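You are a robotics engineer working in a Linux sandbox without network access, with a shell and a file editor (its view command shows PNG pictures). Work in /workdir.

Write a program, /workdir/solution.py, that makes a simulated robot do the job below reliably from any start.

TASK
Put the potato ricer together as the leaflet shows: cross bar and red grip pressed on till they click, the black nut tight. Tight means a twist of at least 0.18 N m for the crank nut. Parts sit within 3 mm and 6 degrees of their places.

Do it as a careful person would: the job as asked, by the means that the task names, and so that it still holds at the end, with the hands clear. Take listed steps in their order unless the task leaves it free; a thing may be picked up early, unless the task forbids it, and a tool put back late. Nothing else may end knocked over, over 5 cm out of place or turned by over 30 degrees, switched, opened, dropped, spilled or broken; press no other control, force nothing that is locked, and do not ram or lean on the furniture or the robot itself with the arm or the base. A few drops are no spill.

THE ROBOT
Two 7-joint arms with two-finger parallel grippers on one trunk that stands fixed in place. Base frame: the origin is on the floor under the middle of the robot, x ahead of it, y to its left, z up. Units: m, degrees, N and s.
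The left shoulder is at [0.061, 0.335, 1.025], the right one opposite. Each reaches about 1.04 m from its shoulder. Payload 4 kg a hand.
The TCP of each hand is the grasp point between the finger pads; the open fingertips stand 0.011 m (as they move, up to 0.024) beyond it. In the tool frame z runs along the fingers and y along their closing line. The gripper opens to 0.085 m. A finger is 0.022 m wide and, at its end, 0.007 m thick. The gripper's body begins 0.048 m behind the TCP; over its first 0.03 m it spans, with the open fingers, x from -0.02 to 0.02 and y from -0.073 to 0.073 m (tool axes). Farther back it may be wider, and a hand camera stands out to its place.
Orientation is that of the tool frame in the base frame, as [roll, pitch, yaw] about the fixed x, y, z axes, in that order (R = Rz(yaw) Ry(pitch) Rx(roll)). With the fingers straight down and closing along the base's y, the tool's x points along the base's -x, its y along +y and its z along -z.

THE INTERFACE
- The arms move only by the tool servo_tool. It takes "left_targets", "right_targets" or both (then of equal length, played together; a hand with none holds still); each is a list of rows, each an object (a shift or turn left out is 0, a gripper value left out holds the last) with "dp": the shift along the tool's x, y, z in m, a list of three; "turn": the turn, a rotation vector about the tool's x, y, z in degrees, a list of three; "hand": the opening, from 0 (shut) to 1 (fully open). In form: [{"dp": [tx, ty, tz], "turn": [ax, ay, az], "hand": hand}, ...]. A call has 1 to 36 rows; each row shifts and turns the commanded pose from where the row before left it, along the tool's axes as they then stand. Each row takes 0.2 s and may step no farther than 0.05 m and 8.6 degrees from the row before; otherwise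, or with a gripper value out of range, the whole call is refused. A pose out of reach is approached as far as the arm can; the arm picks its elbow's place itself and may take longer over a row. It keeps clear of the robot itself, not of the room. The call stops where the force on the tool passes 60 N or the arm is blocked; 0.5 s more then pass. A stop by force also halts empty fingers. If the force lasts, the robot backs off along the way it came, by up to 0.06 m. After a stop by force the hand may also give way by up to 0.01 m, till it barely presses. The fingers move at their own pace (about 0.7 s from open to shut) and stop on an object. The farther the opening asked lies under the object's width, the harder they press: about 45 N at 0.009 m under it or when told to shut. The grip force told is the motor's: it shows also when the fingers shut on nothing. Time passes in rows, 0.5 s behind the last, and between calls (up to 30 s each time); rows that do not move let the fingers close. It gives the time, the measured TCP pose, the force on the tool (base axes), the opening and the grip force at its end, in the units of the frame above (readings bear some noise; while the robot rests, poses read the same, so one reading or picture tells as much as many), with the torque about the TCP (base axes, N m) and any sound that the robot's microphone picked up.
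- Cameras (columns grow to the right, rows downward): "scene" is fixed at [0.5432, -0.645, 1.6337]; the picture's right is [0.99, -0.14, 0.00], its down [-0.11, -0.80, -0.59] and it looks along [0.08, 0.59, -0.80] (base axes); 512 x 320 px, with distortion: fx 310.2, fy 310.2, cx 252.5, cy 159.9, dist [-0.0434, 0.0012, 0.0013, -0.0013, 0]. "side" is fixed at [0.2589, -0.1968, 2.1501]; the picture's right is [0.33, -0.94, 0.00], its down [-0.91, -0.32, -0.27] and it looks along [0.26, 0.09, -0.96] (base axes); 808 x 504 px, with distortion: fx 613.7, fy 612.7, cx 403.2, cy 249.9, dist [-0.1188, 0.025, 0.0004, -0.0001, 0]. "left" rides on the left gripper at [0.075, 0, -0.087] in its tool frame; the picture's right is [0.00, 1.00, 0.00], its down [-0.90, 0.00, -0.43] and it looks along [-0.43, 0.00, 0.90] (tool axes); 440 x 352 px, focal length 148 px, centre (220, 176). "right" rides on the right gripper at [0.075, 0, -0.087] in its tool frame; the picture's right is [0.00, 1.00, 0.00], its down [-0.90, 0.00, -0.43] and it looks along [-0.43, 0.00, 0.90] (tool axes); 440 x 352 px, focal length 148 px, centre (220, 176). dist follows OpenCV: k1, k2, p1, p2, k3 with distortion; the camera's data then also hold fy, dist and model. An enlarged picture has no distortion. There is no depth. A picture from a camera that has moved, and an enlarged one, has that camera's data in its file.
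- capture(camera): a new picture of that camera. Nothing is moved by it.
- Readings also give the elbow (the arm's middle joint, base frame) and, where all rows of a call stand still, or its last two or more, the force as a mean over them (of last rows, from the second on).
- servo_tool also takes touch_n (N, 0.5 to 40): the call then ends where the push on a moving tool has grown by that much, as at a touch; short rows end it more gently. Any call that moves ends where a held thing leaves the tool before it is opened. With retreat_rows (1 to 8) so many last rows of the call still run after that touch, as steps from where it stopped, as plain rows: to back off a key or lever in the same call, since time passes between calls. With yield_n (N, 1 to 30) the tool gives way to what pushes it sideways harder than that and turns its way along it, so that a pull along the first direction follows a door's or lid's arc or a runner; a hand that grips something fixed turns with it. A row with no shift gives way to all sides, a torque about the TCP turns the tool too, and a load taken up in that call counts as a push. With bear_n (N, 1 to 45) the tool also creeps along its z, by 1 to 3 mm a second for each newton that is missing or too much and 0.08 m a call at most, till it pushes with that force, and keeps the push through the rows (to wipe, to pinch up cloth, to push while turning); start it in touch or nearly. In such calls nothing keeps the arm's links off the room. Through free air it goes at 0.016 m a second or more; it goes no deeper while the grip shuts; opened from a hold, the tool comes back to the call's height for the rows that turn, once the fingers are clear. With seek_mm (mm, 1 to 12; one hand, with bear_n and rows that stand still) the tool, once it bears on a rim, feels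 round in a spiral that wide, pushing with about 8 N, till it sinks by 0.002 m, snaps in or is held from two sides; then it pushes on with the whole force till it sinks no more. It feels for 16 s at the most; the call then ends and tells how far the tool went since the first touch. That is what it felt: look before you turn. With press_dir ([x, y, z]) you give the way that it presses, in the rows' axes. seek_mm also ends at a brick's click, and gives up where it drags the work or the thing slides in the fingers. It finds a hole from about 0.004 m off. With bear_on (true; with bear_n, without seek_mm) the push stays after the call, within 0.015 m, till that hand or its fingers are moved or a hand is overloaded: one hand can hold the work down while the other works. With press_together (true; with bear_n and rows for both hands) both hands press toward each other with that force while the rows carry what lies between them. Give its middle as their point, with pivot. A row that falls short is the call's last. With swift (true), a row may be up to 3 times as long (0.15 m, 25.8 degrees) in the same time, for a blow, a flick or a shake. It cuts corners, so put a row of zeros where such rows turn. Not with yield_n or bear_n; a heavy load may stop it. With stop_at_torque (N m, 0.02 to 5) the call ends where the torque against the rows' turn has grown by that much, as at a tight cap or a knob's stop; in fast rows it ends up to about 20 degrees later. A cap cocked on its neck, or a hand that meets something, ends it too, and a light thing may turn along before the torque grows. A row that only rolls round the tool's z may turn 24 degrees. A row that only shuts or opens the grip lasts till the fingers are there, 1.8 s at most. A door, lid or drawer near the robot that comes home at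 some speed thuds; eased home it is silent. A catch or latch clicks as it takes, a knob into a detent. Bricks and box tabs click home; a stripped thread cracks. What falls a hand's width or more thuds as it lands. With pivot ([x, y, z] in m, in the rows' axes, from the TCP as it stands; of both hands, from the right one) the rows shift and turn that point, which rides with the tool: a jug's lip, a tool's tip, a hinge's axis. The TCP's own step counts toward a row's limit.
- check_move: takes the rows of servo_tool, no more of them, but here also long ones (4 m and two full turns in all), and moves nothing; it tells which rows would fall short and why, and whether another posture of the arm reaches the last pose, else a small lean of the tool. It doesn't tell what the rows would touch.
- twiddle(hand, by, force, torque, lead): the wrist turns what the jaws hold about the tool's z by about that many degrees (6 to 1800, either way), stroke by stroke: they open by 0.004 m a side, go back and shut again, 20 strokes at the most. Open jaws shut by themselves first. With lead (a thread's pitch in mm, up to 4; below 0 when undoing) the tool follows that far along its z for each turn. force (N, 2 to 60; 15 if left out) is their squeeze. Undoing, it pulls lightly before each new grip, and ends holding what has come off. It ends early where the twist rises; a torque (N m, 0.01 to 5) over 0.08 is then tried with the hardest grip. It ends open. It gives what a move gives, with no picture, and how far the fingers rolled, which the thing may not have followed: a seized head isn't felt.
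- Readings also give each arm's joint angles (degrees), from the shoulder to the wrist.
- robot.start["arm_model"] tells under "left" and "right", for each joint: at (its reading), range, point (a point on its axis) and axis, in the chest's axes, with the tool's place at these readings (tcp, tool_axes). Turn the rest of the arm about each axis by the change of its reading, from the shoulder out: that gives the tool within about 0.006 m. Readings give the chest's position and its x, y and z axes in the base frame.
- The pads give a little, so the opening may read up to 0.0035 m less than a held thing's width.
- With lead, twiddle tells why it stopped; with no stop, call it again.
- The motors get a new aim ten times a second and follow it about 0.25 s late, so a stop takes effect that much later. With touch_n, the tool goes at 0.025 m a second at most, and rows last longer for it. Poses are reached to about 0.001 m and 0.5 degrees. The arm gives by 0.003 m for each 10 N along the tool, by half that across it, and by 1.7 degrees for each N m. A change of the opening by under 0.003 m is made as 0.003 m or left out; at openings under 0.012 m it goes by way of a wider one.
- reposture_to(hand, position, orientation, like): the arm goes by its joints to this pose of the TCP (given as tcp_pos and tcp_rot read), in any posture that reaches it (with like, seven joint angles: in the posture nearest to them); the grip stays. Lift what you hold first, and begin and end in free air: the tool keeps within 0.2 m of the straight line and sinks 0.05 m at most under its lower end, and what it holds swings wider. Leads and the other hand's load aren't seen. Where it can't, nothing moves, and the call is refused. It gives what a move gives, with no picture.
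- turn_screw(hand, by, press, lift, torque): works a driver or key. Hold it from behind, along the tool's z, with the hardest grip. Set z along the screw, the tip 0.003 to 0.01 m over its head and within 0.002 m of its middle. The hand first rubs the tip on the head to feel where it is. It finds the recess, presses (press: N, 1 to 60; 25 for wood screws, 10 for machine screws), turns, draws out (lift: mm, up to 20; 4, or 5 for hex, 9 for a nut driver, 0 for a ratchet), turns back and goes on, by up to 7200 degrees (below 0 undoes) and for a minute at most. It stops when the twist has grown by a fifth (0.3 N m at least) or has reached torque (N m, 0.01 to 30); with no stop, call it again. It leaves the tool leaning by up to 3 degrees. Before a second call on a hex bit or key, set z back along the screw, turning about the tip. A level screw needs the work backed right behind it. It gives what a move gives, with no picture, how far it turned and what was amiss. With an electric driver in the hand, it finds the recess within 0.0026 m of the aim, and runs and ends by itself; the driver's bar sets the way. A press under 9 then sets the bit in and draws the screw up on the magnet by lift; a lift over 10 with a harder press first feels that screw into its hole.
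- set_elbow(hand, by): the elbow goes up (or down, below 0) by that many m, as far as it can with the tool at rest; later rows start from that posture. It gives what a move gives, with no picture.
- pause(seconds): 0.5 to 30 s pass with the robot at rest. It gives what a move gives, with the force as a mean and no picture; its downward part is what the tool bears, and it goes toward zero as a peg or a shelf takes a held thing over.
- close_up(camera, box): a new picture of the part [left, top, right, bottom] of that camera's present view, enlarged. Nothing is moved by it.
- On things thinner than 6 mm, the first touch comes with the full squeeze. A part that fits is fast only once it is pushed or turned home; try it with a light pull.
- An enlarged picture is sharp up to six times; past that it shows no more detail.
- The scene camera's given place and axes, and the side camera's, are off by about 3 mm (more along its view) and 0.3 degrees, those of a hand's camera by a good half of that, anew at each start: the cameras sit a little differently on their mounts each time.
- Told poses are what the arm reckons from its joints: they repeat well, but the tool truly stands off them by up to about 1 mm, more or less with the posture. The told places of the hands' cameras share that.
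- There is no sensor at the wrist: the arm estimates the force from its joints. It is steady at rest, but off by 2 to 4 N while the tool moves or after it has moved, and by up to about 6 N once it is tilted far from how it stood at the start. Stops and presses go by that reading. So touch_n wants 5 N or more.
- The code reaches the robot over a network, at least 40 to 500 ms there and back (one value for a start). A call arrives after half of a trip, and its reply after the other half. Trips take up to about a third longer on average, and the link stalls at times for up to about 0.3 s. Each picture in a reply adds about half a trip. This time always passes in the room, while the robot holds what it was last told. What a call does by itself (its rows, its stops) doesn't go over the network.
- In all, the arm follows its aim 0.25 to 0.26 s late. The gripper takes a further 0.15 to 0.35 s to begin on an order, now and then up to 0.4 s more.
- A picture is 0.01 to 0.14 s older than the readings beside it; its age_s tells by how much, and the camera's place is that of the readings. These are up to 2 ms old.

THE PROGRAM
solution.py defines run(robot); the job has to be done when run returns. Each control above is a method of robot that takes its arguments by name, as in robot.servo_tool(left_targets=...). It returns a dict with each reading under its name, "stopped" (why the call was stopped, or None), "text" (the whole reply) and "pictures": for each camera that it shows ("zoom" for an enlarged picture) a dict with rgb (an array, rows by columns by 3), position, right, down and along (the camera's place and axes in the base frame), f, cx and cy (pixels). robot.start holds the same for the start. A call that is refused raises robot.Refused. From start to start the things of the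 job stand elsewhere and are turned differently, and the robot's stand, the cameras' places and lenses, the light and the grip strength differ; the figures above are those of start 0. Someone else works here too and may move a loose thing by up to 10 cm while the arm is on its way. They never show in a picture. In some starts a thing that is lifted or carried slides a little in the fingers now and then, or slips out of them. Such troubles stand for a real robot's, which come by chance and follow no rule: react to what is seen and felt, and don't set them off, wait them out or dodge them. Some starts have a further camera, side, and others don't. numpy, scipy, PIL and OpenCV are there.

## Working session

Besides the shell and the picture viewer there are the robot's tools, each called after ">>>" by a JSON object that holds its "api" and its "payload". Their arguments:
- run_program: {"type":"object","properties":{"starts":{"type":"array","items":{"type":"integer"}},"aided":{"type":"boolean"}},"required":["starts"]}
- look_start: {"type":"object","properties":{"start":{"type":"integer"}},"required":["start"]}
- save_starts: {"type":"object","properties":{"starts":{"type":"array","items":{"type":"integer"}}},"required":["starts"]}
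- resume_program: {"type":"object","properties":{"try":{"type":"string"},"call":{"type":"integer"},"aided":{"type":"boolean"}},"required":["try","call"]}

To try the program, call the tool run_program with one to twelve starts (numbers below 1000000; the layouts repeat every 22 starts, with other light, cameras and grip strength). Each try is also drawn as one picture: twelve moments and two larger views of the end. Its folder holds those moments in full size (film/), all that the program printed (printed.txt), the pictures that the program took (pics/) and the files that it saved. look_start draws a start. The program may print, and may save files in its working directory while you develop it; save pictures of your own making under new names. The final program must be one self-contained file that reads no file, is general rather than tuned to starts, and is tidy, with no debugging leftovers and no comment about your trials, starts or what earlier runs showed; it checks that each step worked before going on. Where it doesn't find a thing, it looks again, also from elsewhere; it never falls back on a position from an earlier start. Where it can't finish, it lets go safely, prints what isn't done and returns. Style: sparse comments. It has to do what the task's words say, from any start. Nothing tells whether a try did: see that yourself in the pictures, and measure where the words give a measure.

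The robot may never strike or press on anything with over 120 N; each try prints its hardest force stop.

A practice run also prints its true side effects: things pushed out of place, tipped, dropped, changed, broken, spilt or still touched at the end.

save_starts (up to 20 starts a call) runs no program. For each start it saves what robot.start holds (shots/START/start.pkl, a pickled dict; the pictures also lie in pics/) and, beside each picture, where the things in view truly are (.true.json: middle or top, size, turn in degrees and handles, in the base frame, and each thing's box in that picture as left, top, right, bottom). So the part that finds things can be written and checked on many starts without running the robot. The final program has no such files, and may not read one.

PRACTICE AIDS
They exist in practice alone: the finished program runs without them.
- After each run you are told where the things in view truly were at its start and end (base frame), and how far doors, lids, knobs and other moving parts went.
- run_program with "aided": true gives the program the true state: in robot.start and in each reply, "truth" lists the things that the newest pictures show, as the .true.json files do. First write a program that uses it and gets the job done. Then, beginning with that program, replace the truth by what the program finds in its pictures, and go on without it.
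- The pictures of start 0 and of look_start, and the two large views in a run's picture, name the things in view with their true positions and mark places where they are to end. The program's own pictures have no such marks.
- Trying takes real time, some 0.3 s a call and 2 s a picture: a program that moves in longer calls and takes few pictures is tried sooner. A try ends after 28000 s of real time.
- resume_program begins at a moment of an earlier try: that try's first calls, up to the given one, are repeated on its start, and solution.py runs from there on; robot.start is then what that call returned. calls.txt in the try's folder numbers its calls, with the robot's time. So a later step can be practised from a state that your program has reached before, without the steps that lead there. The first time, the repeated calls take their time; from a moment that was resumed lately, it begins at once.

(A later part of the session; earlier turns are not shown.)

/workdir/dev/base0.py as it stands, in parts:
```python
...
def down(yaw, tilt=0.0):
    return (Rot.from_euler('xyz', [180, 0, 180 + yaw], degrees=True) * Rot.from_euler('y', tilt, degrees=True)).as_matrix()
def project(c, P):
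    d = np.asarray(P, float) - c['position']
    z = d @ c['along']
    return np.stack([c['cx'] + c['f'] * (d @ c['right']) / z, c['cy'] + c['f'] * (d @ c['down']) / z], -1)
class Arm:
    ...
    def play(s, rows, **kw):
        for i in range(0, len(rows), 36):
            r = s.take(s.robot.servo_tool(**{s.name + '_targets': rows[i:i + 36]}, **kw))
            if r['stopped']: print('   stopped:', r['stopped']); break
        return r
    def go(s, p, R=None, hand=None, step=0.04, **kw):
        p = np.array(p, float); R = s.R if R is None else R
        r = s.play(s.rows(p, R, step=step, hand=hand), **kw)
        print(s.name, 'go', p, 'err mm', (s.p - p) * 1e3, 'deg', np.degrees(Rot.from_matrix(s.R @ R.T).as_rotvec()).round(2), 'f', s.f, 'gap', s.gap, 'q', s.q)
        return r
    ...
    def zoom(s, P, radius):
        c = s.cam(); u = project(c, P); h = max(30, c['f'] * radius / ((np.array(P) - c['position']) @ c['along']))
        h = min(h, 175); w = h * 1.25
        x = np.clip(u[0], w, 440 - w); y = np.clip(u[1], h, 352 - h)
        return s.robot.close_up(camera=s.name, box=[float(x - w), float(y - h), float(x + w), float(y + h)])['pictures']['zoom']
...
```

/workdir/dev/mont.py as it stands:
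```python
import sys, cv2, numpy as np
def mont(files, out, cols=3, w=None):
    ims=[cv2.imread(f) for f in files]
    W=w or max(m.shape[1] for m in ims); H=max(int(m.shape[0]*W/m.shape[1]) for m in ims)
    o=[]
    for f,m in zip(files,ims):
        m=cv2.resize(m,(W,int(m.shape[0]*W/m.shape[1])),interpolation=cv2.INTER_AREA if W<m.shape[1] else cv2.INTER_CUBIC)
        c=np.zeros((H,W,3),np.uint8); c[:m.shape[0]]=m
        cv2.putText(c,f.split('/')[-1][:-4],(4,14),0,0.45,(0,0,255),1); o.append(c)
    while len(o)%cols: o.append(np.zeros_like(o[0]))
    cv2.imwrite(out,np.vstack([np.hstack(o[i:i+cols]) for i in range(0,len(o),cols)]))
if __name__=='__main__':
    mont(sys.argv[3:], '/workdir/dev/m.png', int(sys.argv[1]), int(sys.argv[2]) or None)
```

>>> {"api": "run_program", "payload": {"starts": [7], "aided": true}}

```text
start 7: the program ran to its end; ended at 37 s after 37 calls; force stops 0; side effects: none; picture: runs/005_start7/film.png
truly, at the start (base frame, m): ricer bowl middle [0.618, 0.072, 0.792], turned -91.0 degrees; sieve disc middle [0.619, -0.456, 0.751], turned 154.0 degrees; pressing paddle middle [0.752, -0.241, 0.794], turned 75.0 degrees; coil spring middle [0.632, -0.183, 0.76], turned 121.0 degrees; crank arm middle [0.746, 0.302, 0.754], turned 69.0 degrees; cross bar middle [0.598, 0.271, 0.752], turned -98.0 degrees; crank nut middle [0.78, -0.055, 0.749], turned 131.0 degrees; crank grip middle [0.535, 0.296, 0.753], turned 128.0 degrees
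truly, at the end (base frame, m): ricer bowl middle [0.618, 0.072, 0.792], turned -91.0 degrees; sieve disc middle [0.619, -0.456, 0.751], turned 154.0 degrees; pressing paddle middle [0.752, -0.241, 0.794], turned 75.0 degrees; coil spring middle [0.632, -0.183, 0.76], turned 121.0 degrees; crank arm middle [0.746, 0.302, 0.754], turned 69.0 degrees; cross bar middle [0.598, 0.271, 0.752], turned -98.0 degrees; crank nut middle [0.78, -0.055, 0.749], turned 131.0 degrees; crank grip middle [0.535, 0.296, 0.753], turned 128.0 degrees
8, 53.4, 43.5, 128.8, 23.5, -41.3, 129.8]
right go [ 0.599 -0.456  0.9  ] err mm [ 0.  -0.6  0.1] deg [ 0.07 -0.02 -0.03] f [ 0.1 -1.7 -1.2] gap 0.0853 q [23.0, 32.6, 43.9, 126.5, 36.4, -21.6, 127.3]
right go [ 0.68 -0.27  0.92] err mm [ 1.4  0.5 -0.3] deg [-0.07  0.   -0.07] f [-1.1 -0.7  0.4] gap 0.0853 q [27.6, 32.2, 27.0, 112.3, 45.1, -9.6, 122.4]
right go [ 0.67 -0.27  0.83] err mm [-0.6  0.3  0.9] deg [ 0.07 -0.1  -0.03] f [-1.1 -2.   0. ] gap 0.0853 q [34.4, 46.3, 37.5, 117.8, 31.2, -27.4, 128.5]
right go [ 0.68 -0.27  0.92] err mm [ 0.2 -0.4 -0.5] deg [-0.07  0.1  -0.07] f [ 0.2 -0.6 -0.5] gap 0.0853 q [27.6, 32.2, 27.1, 112.5, 44.8, -9.8, 122.7]
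right go [ 0.632 -0.183  0.92 ] err mm [-0.2 -1.2  0.3] deg [-0.  -0.1 -0.1] f [ 0.2 -1.1 -0.1] gap 0.0853 q [51.6, 32.7, 40.9, 117.2, 33.1, -7.4, 121.6]
right go [ 0.632 -0.183  0.8  ] err mm [ 0.1  1.5 -0.8] deg [ 0.  -0.   0.1] f [ 0.1 -1.6  0.3] gap 0.0853 q [52.8, 53.3, 44.1, 120.3, 21.0, -27.3, 122.0]
right go [ 0.632 -0.183  0.92 ] err mm [-0.4 -0.5 -0.4] deg [0.07 0.1  0.07] f [ 0.3 -0.8  0. ] gap 0.0853 q [51.4, 32.7, 40.7, 117.3, 32.9, -7.5, 122.0]
right go [ 0.78  -0.125  0.92 ] err mm [1.  0.  0.8] deg [-0.03  0.09 -0.1 ] f [ 0.5 -0.4  0.7] gap 0.0853 q [2.4, 44.6, -20.3, 85.0, 50.4, 10.5, 142.0]
right go [ 0.78  -0.125  0.84 ] err mm [-0.1 -0.5 -1.1] deg [ 0.07  0.02 -0.03] f [ 0.8 -1.2  1.2] gap 0.0853 q [13.8, 50.2, -0.4, 88.4, 50.1, -5.3, 134.3]
right go [ 0.78  -0.125  0.92 ] err mm [-1.2  0.1  0.8] deg [-0.13 -0.05 -0.04] f [-0.7  0.   0. ] gap 0.0853 q [1.9, 44.6, -21.2, 85.5, 53.9, 10.7, 138.9]
right go [ 0.5 -0.3  1. ] err mm [ 0.5 -0.4 -1.3] deg [-0.1 -0.4  0.2] f [ 1.5 -1.2  0.6] gap 0.0853 q [-25.9, 26.5, -44.7, 89.4, 19.5, 71.7, 158.4]
left go [0.726 0.302 0.92 ] err mm [ 0.2  0.  -0.2] deg [ 0.12  0.28 -0.03] f [-2.2 -2.5  0.7] gap 0.0853 q [-10.1, 35.6, -13.1, 102.3, 45.9, -1.5, 146.1]
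left go [0.746 0.302 0.8  ] err mm [ 0.9 -0.3  0. ] deg [-0.02 -0.1  -0.  ] f [-3.9 -1.7  0.5] gap 0.0853 q [3.9, 49.9, 7.9, 101.7, 37.3, -20.2, 148.3]
left go [0.726 0.302 0.92 ] err mm [-0.4 -0.3 -0.7] deg [ 0.05 -0.11  0.07] f [-2.2 -0.7  1.8] gap 0.0853 q [-8.7, 35.4, -11.0, 102.8, 51.1, -2.9, 140.4]
left go [0.598 0.271 0.92 ] err mm [-0.2  0.   0.8] deg [0. 0. 0.] f [-2.8 -1.7  1.6] gap 0.0853 q [15.6, 23.3, 15.4, 127.2, 35.0, -18.1, 148.3]
left go [0.598 0.271 0.81 ] err mm [ 0.5 -0.2 -0.8] deg [-0.02 -0.1  -0.  ] f [-2.  -3.5  1.3] gap 0.0853 q [18.8, 42.8, 20.7, 130.8, 22.5, -40.4, 157.3]
```

```bash
cd /workdir; python3 dev/mont.py 4 0 $(ls -d runs/* | tail -1)/pics/*zoom.png
```

```text
(no output)
```

View /workdir/dev/m.png

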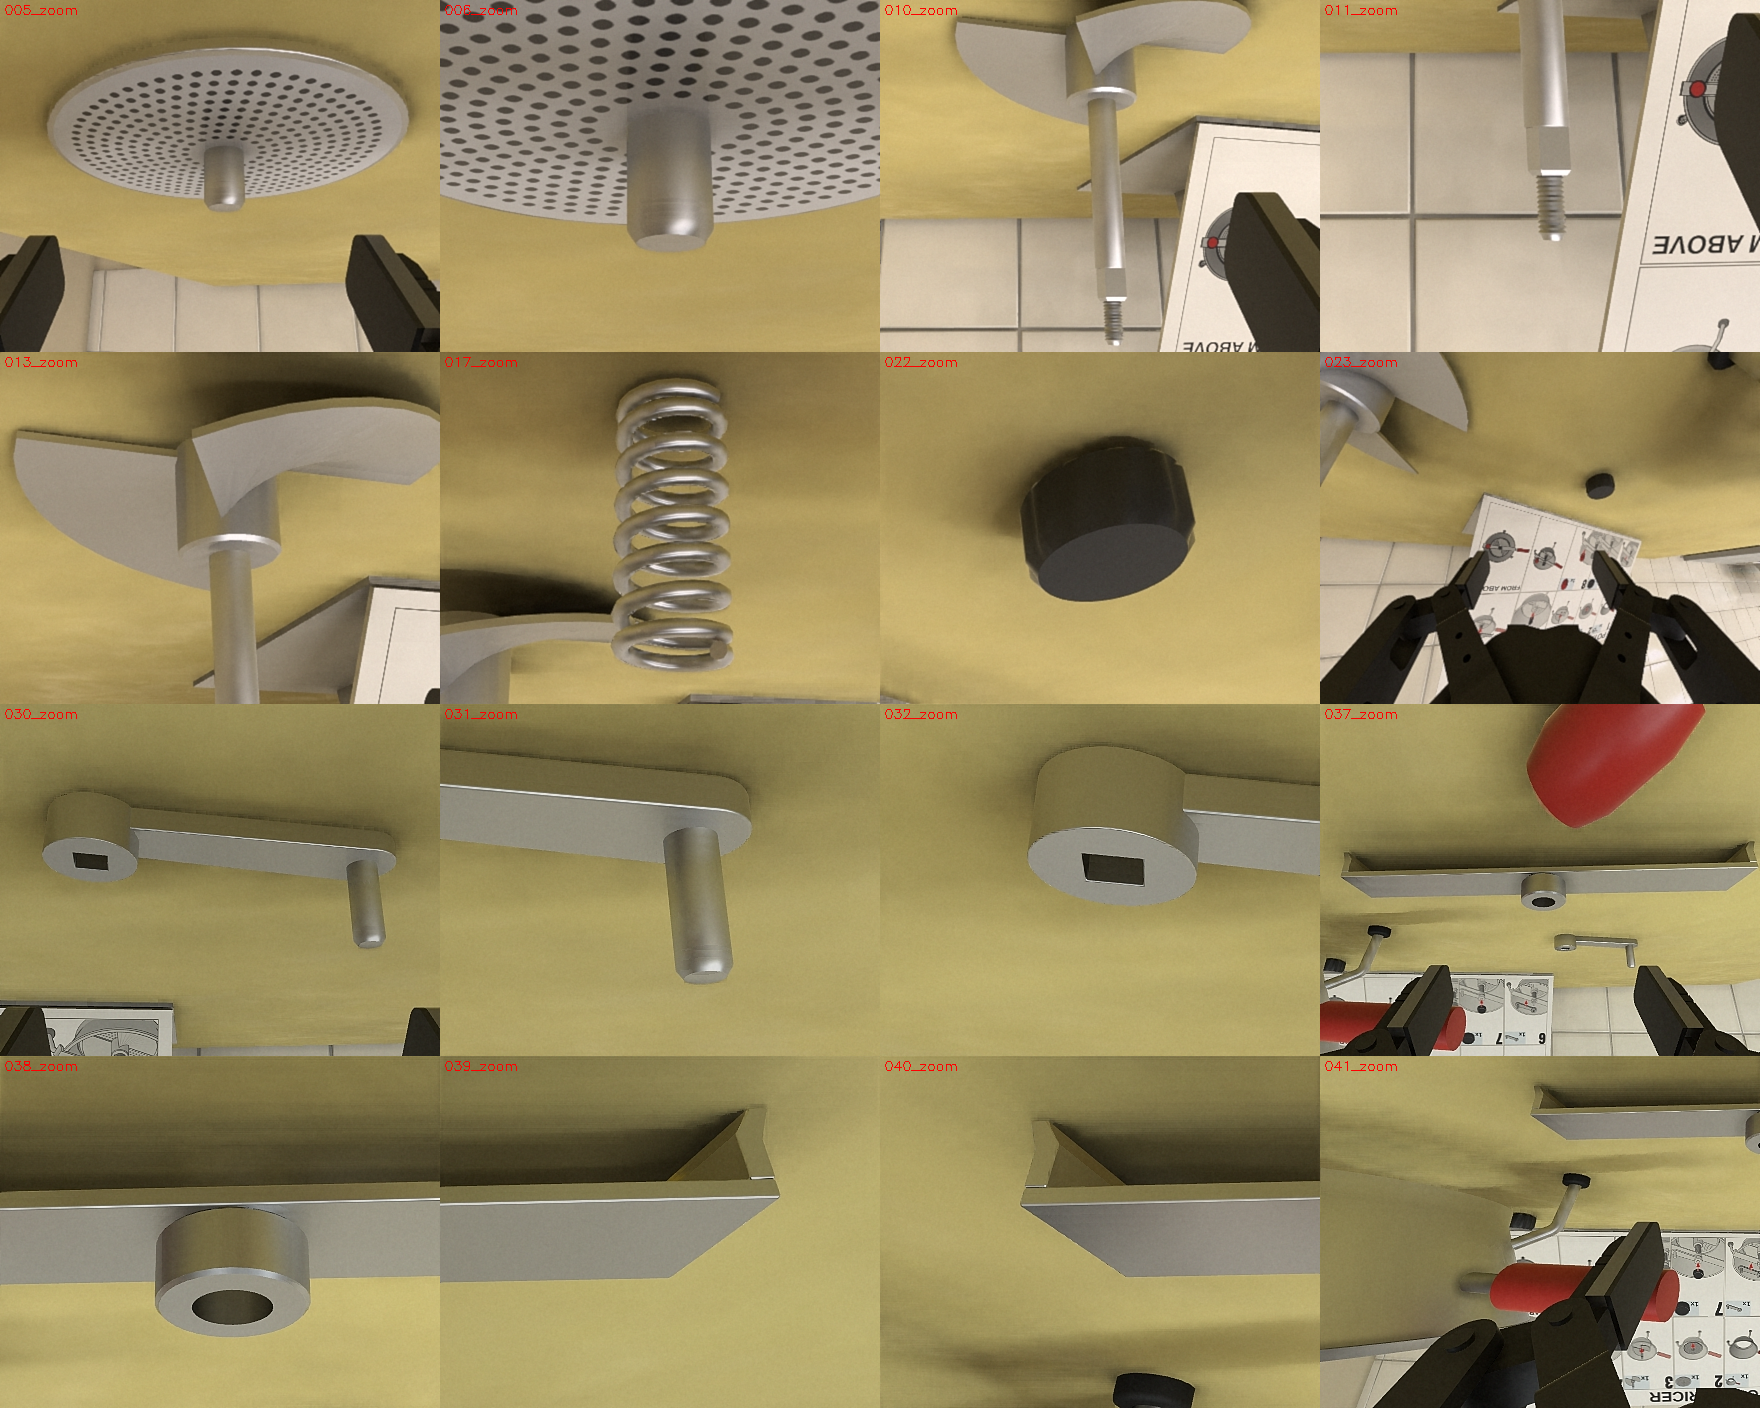

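```bash
cd /workdir; cat > dev/tools.py <<'E'
import json, cv2, numpy as np, glob
def load(f):
    f=f.replace('.png','').replace('.json','')
    c={k:(np.array(v) if isinstance(v,list) else v) for k,v in json.load(open(f+'.json')).items()}
    c['rgb']=cv2.imread(f+'.png')[...,::-1].copy()
    return c
def proj(c,P):
    d=np.asarray(P,float)-c['position']; z=d@c['along']
    return np.stack([c['cx']+c['f']*(d@c['right'])/z, c['cy']+c['f']*(d@c['down'])/z],-1)
def ortho(c,O,U,V,ur,vr,s=8,grid=5):
    u=np.arange(ur[0]*s,ur[1]*s)/s; v=np.arange(vr[1]*s,vr[0]*s,-1)/s
    P=np.array(O)+u[None,:,None]*np.array(U)*1e-3+v[:,None,None]*np.array(V)*1e-3
    m=proj(c,P).astype(np.float32)-0.5
    im=cv2.remap(c['rgb'][...,::-1],m[...,0],m[...,1],cv2.INTER_CUBIC)
    o=im.copy()
    for a in range(int(np.ceil(ur[0]/grid))*grid,ur[1],grid):
        x=int((a-ur[0])*s); cv2.line(o,(x,0),(x,o.shape[0]),(255,0,0),1)
        if a%(2*grid)==0: cv2.putText(im,str(a),(x+1,10),0,0.35,(0,0,255),1);cv2.putText(o,str(a),(x+1,10),0,0.35,(0,0,255),1)
    for a in range(int(np.ceil(vr[0]/grid))*grid,vr[1],grid):
        y=int((vr[1]-a)*s); cv2.line(o,(0,y),(o.shape[1],y),(255,0,0),1); cv2.putText(im,str(a),(0,y-1),0,0.35,(0,0,255),1);cv2.putText(o,str(a),(0,y-1),0,0.35,(0,0,255),1)
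    return cv2.addWeighted(im,0.7,o,0.3,0)
def side(c,O,ur,vr,s=8,yaw=None,grid=5):
    d=np.array(O)-c['position']; d[2]=0; d/=np.linalg.norm(d)
    U=np.array([d[1],-d[0],0]) if yaw is None else np.array([np.cos(np.radians(yaw)),np.sin(np.radians(yaw)),0])
    return ortho(c,O,U,[0,0,1],ur,vr,s,grid)
def row(ims):
    H=max(m.shape[0] for m in ims)
    return np.hstack([np.pad(m,((0,H-m.shape[0]),(0,4),(0,0))) for m in ims])
def col(ims):
    W=max(m.shape[1] for m in ims)
    return np.vstack([np.pad(m,((0,4),(0,W-m.shape[1]),(0,0))) for m in ims])
def last(): return sorted(glob.glob('/workdir/runs/*'))[-1]
def show(im): cv2.imwrite('/workdir/dev/m.png',im)
E
cd dev; python3 -c "
from tools import *
L=lambda n: load(f'../runs/005_start7/pics/{n:03d}_zoom')
a=side(L(6),[.619,-.456,.74],(-15,15),(-3,28),12)
b=side(L(11),[.752,-.241,.74],(-12,12),(78,114),12)
c=side(L(13),[.752,-.241,.74],(-20,20),(-3,34),12)
d=side(L(17),[.632,-.183,.74],(-13,13),(-3,45),9)
e=side(L(22),[.78,-.055,.74],(-18,18),(-8,28),10)
y=np.radians(69); u=np.array([np.cos(y),np.sin(y),0])
f=side(L(32),np.array([.746,.302,.74])-0.034*u,(-15,15),(-8,20),12)
g=side(L(31),np.array([.746,.302,.74])+0.037*u,(-12,12),(-5,33),10)
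y=np.radians(82); u=np.array([np.cos(y),np.sin(y),0]); n=np.array([-u[1],u[0],0])
h=side(L(39),np.array([.598,.271,.74])+0.011*n,(80,102),(-3,20),14,82)
i=side(L(38),np.array([.598,.271,.74]),(-14,14),(5,32),12)
show(col([row([a,b,c,d,e]),row([f,g,h,i])]))
"
```

```text
(no output)
```

View /workdir/dev/m.png

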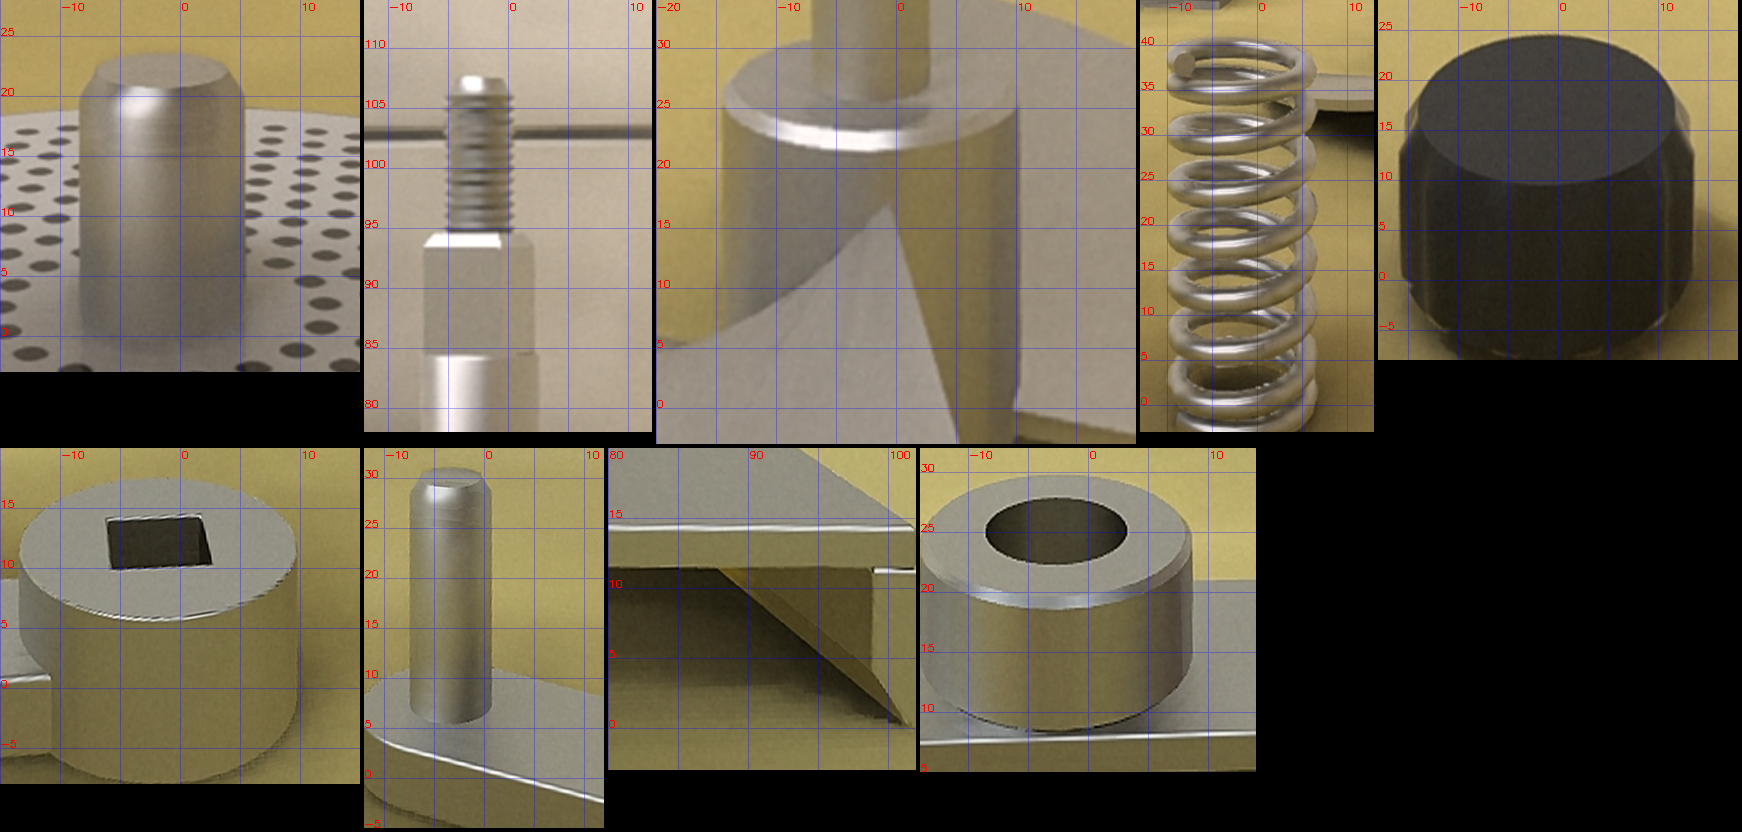

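```bash
cd /workdir
cat > dev/e3.py <<'E'
def run(robot):
    L, R = Arm(robot, 'left'), Arm(robot, 'right')
    def st(tag): print(tag, R.r['time_s'], R.p, 'f', R.f, 'gap', R.gap, R.r['stopped'])
    R.go([0.53, -0.32, 0.85], down(-90))
    for i in range(2): R.play([{}]); st('zero')
    for d in (0.0003, 0.0003, 0.0003, -0.0003, -0.0003, 0.001, -0.001): R.play([{'dp': [d, 0, 0]}]); st(f'x {d}')
    for d in (0.0003, 0.0003, -0.0003, -0.0003): R.play([{'dp': [0, 0, d]}]); st(f'z {d}')
    R.go([0.53, -0.32, 0.78])
    for h in (1.0, 0.7, 0.5, 0.35, 0.25, 0.15, 0.0):
        R.play([{'hand': h}]); st(f'hand {h}')
        R.play([{'dp': [0, 0, 0.003]}] * 12, touch_n=5); st('touch')
        if h in (1.0, 0.0):
            print(R.r['text'][-300:]); R.play([{}] * 2); st('still'); R.play([{}] * 2); st('still')
            R.play([{'dp': [0, 0, -0.001]}]); st('up1')
        R.go([0.53, -0.32, 0.78])
        if h in (1.0, 0.25, 0.0): R.zoom(R.p, 0.055)
    R.go([0.53, -0.32, 0.95]); R.go([0.5, -0.32, 0.95], down(-180))
    print(robot.check_move(right_targets=[{'dp': [0.5, 0, 0]}])['text'])
    print(robot.check_move(right_targets=[{'dp': [0.1, 0, 0]}]))
E
cat dev/base0.py dev/e3.py > solution.py
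```

```text
(no output)
```

>>> {"api": "run_program", "payload": {"starts": [7], "aided": true}}

```text
start 7: the program ran to its end; ended at 56 s after 49 calls; force stops 0; side effects: none; picture: runs/006_start7/film.png
truly, at the start (base frame, m): ricer bowl middle [0.618, 0.072, 0.792], turned -91.0 degrees; sieve disc middle [0.619, -0.456, 0.751], turned 154.0 degrees; pressing paddle middle [0.752, -0.241, 0.794], turned 75.0 degrees; coil spring middle [0.632, -0.183, 0.76], turned 121.0 degrees; crank arm middle [0.746, 0.302, 0.754], turned 69.0 degrees; cross bar middle [0.598, 0.271, 0.752], turned -98.0 degrees; crank nut middle [0.78, -0.055, 0.749], turned 131.0 degrees; crank grip middle [0.535, 0.296, 0.753], turned 128.0 degrees
truly, at the end (base frame, m): ricer bowl middle [0.618, 0.072, 0.792], turned -91.0 degrees; sieve disc middle [0.619, -0.456, 0.751], turned 154.0 degrees; pressing paddle middle [0.752, -0.241, 0.794], turned 75.0 degrees; coil spring middle [0.632, -0.183, 0.76], turned 121.0 degrees; crank arm middle [0.746, 0.302, 0.754], turned 69.0 degrees; cross bar middle [0.598, 0.271, 0.752], turned -98.0 degrees; crank nut middle [0.78, -0.055, 0.749], turned 131.0 degrees; crank grip middle [0.535, 0.296, 0.753], turned 128.0 degrees
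n row 7 (right hand): the force on the tool changed by as much as was asked; the commanded pose now lies on the row's line, as far along as the tool got
the tool's z of: [320.0, -140.0]
chest position: [0.0001, -0.0002, 1.0247]
chest axes: [[1.0, 0.0, 0.0], [0.0, 1.0, 0.0], [0.0, 0.0, 1.0]]
stopped in row 7 (right hand): the force on the tool changed by as much as was asked; the commanded pose now lies on the row's line, as far along as the tool got
still 48.2 [ 0.5299 -0.3203  0.7638] f [ 0.6 -0.5  1.4] gap 0.0 None
still 49.3 [ 0.5299 -0.3203  0.7638] f [ 0.7 -0.5  1.4] gap 0.0 None
up1 50.1 [ 0.5299 -0.3202  0.765 ] f [1.2 0.  1.5] gap 0.0 None
right go [ 0.53 -0.32  0.78] err mm [-0.2 -0.6  0.3] deg [-0.  -0.1  0. ] f [ 1.  -1.6  0.8] gap 0.0 q [-7.4, 42.6, -13.1, 100.8, 14.7, 38.2, 75.9]
right go [ 0.53 -0.32  0.95] err mm [ 0.2 -0.7 -0.4] deg [0. 0. 0.] f [-0.6 -0.4 -0.4] gap 0.0 q [-10.8, 28.1, -18.1, 89.5, 9.6, 63.8, 80.3]
right go [ 0.5  -0.32  0.95] err mm [0.3 0.  0.1] deg [ 0.3 -0.1  0.2] f [ 1.2 -0.8  0.5] gap 0.0 q [2.6, 23.1, 2.4, 96.0, -1.4, 60.9, 0.4]
right hand would fall short: row 1 (row 1: joint 4 at its end (1 is at the shoulder); short by 0.243 m and 0.0 degrees; no clear posture reaches the last pose from here)
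{'stopped': None, 'text': 'every row is in reach', 'every row is in reach': '', 'truth': [{'name': 'ricer bowl', 'centre': [0.618, 0.072, 0.792], 'size': [0.291, 0.201, 0.104], 'yaw': -91.0, 'tilt': 0, 'foot_top_z': [0.74, 0.844]}, {'name': 'sieve disc', 'centre': [0.619, -0.456, 0.751], 'size': [0.118, 0.118, 0.023], 'yaw': 154.0, 'tilt': 0, 'foot_top_z': [0.74, 0.763]}, {'name': 'pressing paddle', 'centre': [0.752, -0.241, 0.794], 'size': [0.106, 0.106, 0.109], 'yaw': 75.0, 'tilt': 0, 'foot_top_z': [0.74, 0.849]}, {'name': 'coil spring', 'centre': [0.632, -0.183, 0.76], 'size': [0.017, 0.017, 0.041], 'yaw': 121.0, 'tilt': 0, 'foot_top_z': [0.74, 0.781]}, {'name': 'crank arm', 'centre': [0.746, 0.302, 0.754], 'size': [0.09, 0.022, 0.028], 'yaw': 69.0, 'tilt': 0, 'foot_top_z': [0.74, 0.768]}, {'name': 'cross bar', 'centre': [0.598, 0.271, 0.752], 'size': [0.196, 0.022, 0.024], 'yaw': -98.0, 'tilt': 0, 'foot_top_z': [0.74, 0.764]}, {'name': 'crank nut', 'centre': [0.78, -0.055, 0.749], 'size': [0.03, 0.03, 0.018], 'yaw': 131.0, 'tilt': 0, 'foot_top_z': [0.74, 0.758]}, {'name': 'crank grip', 'centre': [0.535, 0.296, 0.753], 'size': [0.028, 0.028, 0.039], 'yaw': 128.0, 'tilt': 85, 'foot_top_z': [0.738, 0.769]}], 'pictures': {}}
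```

```bash
cd /workdir; grep -v "^right go" $(ls -d runs/* | tail -1)/printed.txt | cut -c1-220 | head -56;  python3 dev/mont.py 3 0 $(ls -d runs/* | tail -1)/pics/*zoom.png
```

```text
zero 3.8 [ 0.5299 -0.3196  0.8503] f [ 1.9 -0.4 -0.2] gap 0.0853 None
zero 4.6 [ 0.5299 -0.3196  0.8504] f [ 1.8 -0.4 -0.1] gap 0.0853 None
x 0.0003 5.7 [ 0.5299 -0.3196  0.8503] f [ 1.9 -0.5 -0.2] gap 0.0853 None
x 0.0003 6.5 [ 0.5299 -0.3196  0.8503] f [ 1.8 -0.5 -0.1] gap 0.0853 None
x 0.0003 7.3 [ 0.5295 -0.3185  0.8502] f [ 1.9 -1.3  0.1] gap 0.0853 None
x -0.0003 8.1 [ 0.5295 -0.3186  0.8503] f [ 2.  -1.3  0. ] gap 0.0853 None
x -0.0003 8.9 [ 0.5298 -0.3198  0.8503] f [ 1.3 -0.1  0. ] gap 0.0853 None
x 0.001 9.7 [ 0.5296 -0.3186  0.8501] f [ 0.1 -1.2  0.3] gap 0.0853 None
x -0.001 10.5 [ 0.5299 -0.3196  0.8505] f [ 0.3 -0.6  0.4] gap 0.0853 None
z 0.0003 11.4 [ 0.5298 -0.3195  0.8502] f [ 0.3 -0.6  0.4] gap 0.0853 None
z 0.0003 12.2 [ 0.5299 -0.3195  0.8503] f [ 0.4 -0.6  0.4] gap 0.0853 None
z -0.0003 13.0 [ 0.5299 -0.3195  0.8503] f [ 0.3 -0.6  0.3] gap 0.0853 None
z -0.0003 13.8 [ 0.5299 -0.3195  0.8503] f [ 0.3 -0.6  0.4] gap 0.0853 None
hand 1.0 15.6 [ 0.5303 -0.3196  0.7803] f [-0.2 -1.3  0.1] gap 0.0853 None
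   stopped: stopped in row 12 (right hand): the force on the tool changed by as much as was asked; the commanded pose now lies on the row's line, as far along as the tool got
touch 18.7 [ 0.5301 -0.3202  0.751 ] f [ 0.6 -0.8  1.8] gap 0.0853 stopped in row 12 (right hand): the force on the tool changed by as much as was asked; the commanded pose now lies on the row's line, as far along as the
he tool's z of: [320.0, -140.0]
chest position: [0.0001, -0.0002, 1.0247]
chest axes: [[1.0, 0.0, 0.0], [0.0, 1.0, 0.0], [0.0, 0.0, 1.0]]
stopped in row 12 (right hand): the force on the tool changed by as much as was asked; the commanded pose now lies on the row's line, as far along as the tool got
still 19.7 [ 0.5301 -0.3202  0.751 ] f [ 0.6 -0.8  1.5] gap 0.0853 None
still 20.7 [ 0.5301 -0.3202  0.751 ] f [ 0.7 -0.7  1.4] gap 0.0853 None
up1 21.5 [ 0.53   -0.3198  0.7519] f [ 0.2 -1.5 -0.5] gap 0.0853 None
hand 0.7 24.0 [ 0.53   -0.3195  0.7798] f [-0.2 -1.3  0.2] gap 0.0592 None
   stopped: stopped in row 9 (right hand): the force on the tool changed by as much as was asked; the commanded pose now lies on the row's line, as far along as the tool got
touch 26.4 [ 0.5304 -0.3194  0.759 ] f [ 0.5 -0.5  2.1] gap 0.0592 stopped in row 9 (right hand): the force on the tool changed by as much as was asked; the commanded pose now lies on the row's line, as far along as the 
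hand 0.5 28.4 [ 0.5298 -0.3202  0.7795] f [-0.4 -2.   0.5] gap 0.0425 None
   stopped: stopped in row 8 (right hand): the force on the tool changed by as much as was asked; the commanded pose now lies on the row's line, as far along as the tool got
touch 30.6 [ 0.53   -0.3204  0.7624] f [-0.5 -1.9  3. ] gap 0.0425 stopped in row 8 (right hand): the force on the tool changed by as much as was asked; the commanded pose now lies on the row's line, as far along as the 
hand 0.35 32.6 [ 0.5294 -0.3202  0.7796] f [ 1.9 -0.5  0.2] gap 0.0304 None
   stopped: stopped in row 7 (right hand): the force on the tool changed by as much as was asked; the commanded pose now lies on the row's line, as far along as the tool got
touch 34.7 [ 0.5298 -0.32    0.7636] f [ 2.  -1.1  2.4] gap 0.0304 stopped in row 7 (right hand): the force on the tool changed by as much as was asked; the commanded pose now lies on the row's line, as far along as the 
hand 0.25 36.7 [ 0.5298 -0.3199  0.7799] f [ 1.7 -1.   0. ] gap 0.0211 None
   stopped: stopped in row 7 (right hand): the force on the tool changed by as much as was asked; the commanded pose now lies on the row's line, as far along as the tool got
touch 38.8 [ 0.5304 -0.32    0.764 ] f [ 0.4 -0.3  2.2] gap 0.0211 stopped in row 7 (right hand): the force on the tool changed by as much as was asked; the commanded pose now lies on the row's line, as far along as the 
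hand 0.15 41.0 [ 0.5294 -0.3202  0.7804] f [ 0.9 -0.6 -1.2] gap 0.0133 None
   stopped: stopped in row 7 (right hand): the force on the tool changed by as much as was asked; the commanded pose now lies on the row's line, as far along as the tool got
touch 43.0 [ 0.5296 -0.3198  0.7643] f [0.8 0.4 1.6] gap 0.0133 stopped in row 7 (right hand): the force on the tool changed by as much as was asked; the commanded pose now lies on the row's line, as far along as the too
hand 0.0 45.0 [ 0.5296 -0.3203  0.7801] f [ 1.6 -1.   0.2] gap 0.0 None
   stopped: stopped in row 7 (right hand): the force on the tool changed by as much as was asked; the commanded pose now lies on the row's line, as far along as the tool got
touch 47.1 [ 0.5298 -0.3203  0.7638] f [ 0.4 -0.6  1.9] gap 0.0 stopped in row 7 (right hand): the force on the tool changed by as much as was asked; the commanded pose now lies on the row's line, as far along as the too
the tool's z of: [320.0, -140.0]
chest position: [0.0001, -0.0002, 1.0247]
chest axes: [[1.0, 0.0, 0.0], [0.0, 1.0, 0.0], [0.0, 0.0, 1.0]]
stopped in row 7 (right hand): the force on the tool changed by as much as was asked; the commanded pose now lies on the row's line, as far along as the tool got
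still 48.2 [ 0.5299 -0.3203  0.7638] f [ 0.6 -0.5  1.4] gap 0.0 None
still 49.3 [ 0.5299 -0.3203  0.7638] f [ 0.7 -0.5  1.4] gap 0.0 None
up1 50.1 [ 0.5299 -0.3202  0.765 ] f [1.2 0.  1.5] gap 0.0 None
right hand would fall short: row 1 (row 1: joint 4 at its end (1 is at the shoulder); short by 0.243 m and 0.0 degrees; no clear posture reaches the last pose from here)
{'stopped': None, 'text': 'every row is in reach', 'every row is in reach': '', 'truth': [{'name': 'ricer bowl', 'centre': [0.618, 0.072, 0.792], 'size': [0.291, 0.201, 0.104], 'yaw': -91.0, 'tilt': 0, 'foot_top_z': [0.7
```

View /workdir/dev/m.png

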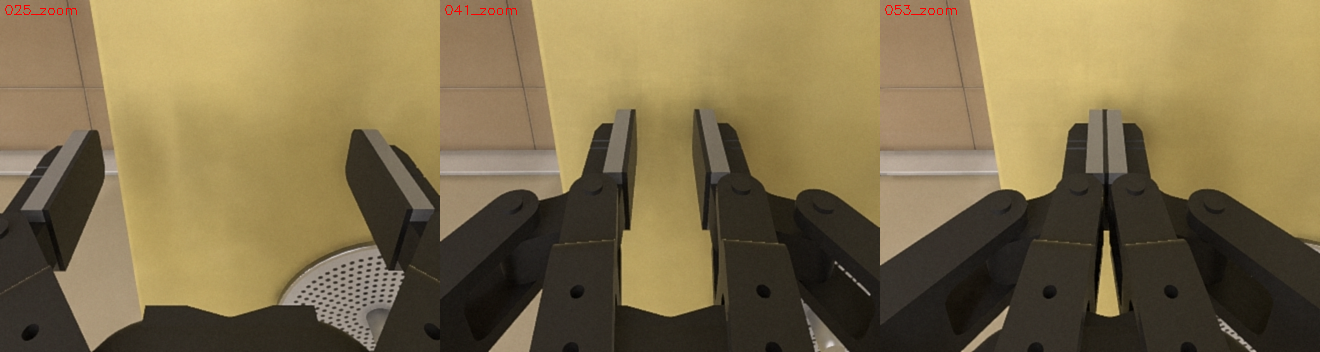

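```bash
cd /workdir
cd dev; python3 -c "
from tools import *
c=load('../runs/004_start13/pics/032_zoom')
y=np.radians(-84); u=np.array([np.cos(y),np.sin(y),0]); n=np.array([-u[1],u[0],0])
O=np.array([.688,.155,.844])
a=ortho(c,O,u,n,(-150,150),(-105,105),3,10)
c=load('../runs/003_start0/pics/006_zoom')
y=np.radians(-110); u=np.array([np.cos(y),np.sin(y),0]); n=np.array([-u[1],u[0],0])
b=ortho(c,[.708,-.015,.844],u,n,(-150,150),(-105,105),3,10)
d=ortho(c,[.708,-.015,.745],u,n,(-150,150),(-115,115),3,10)
c=load('../runs/003_start0/pics/005_zoom')
e=cv2.resize(c['rgb'][225:385,385:625,::-1],None,fx=3.7,fy=3.7,interpolation=cv2.INTER_CUBIC)
show(col([row([a,b]),row([d,e])]))
"
```

```text
(no output)
```

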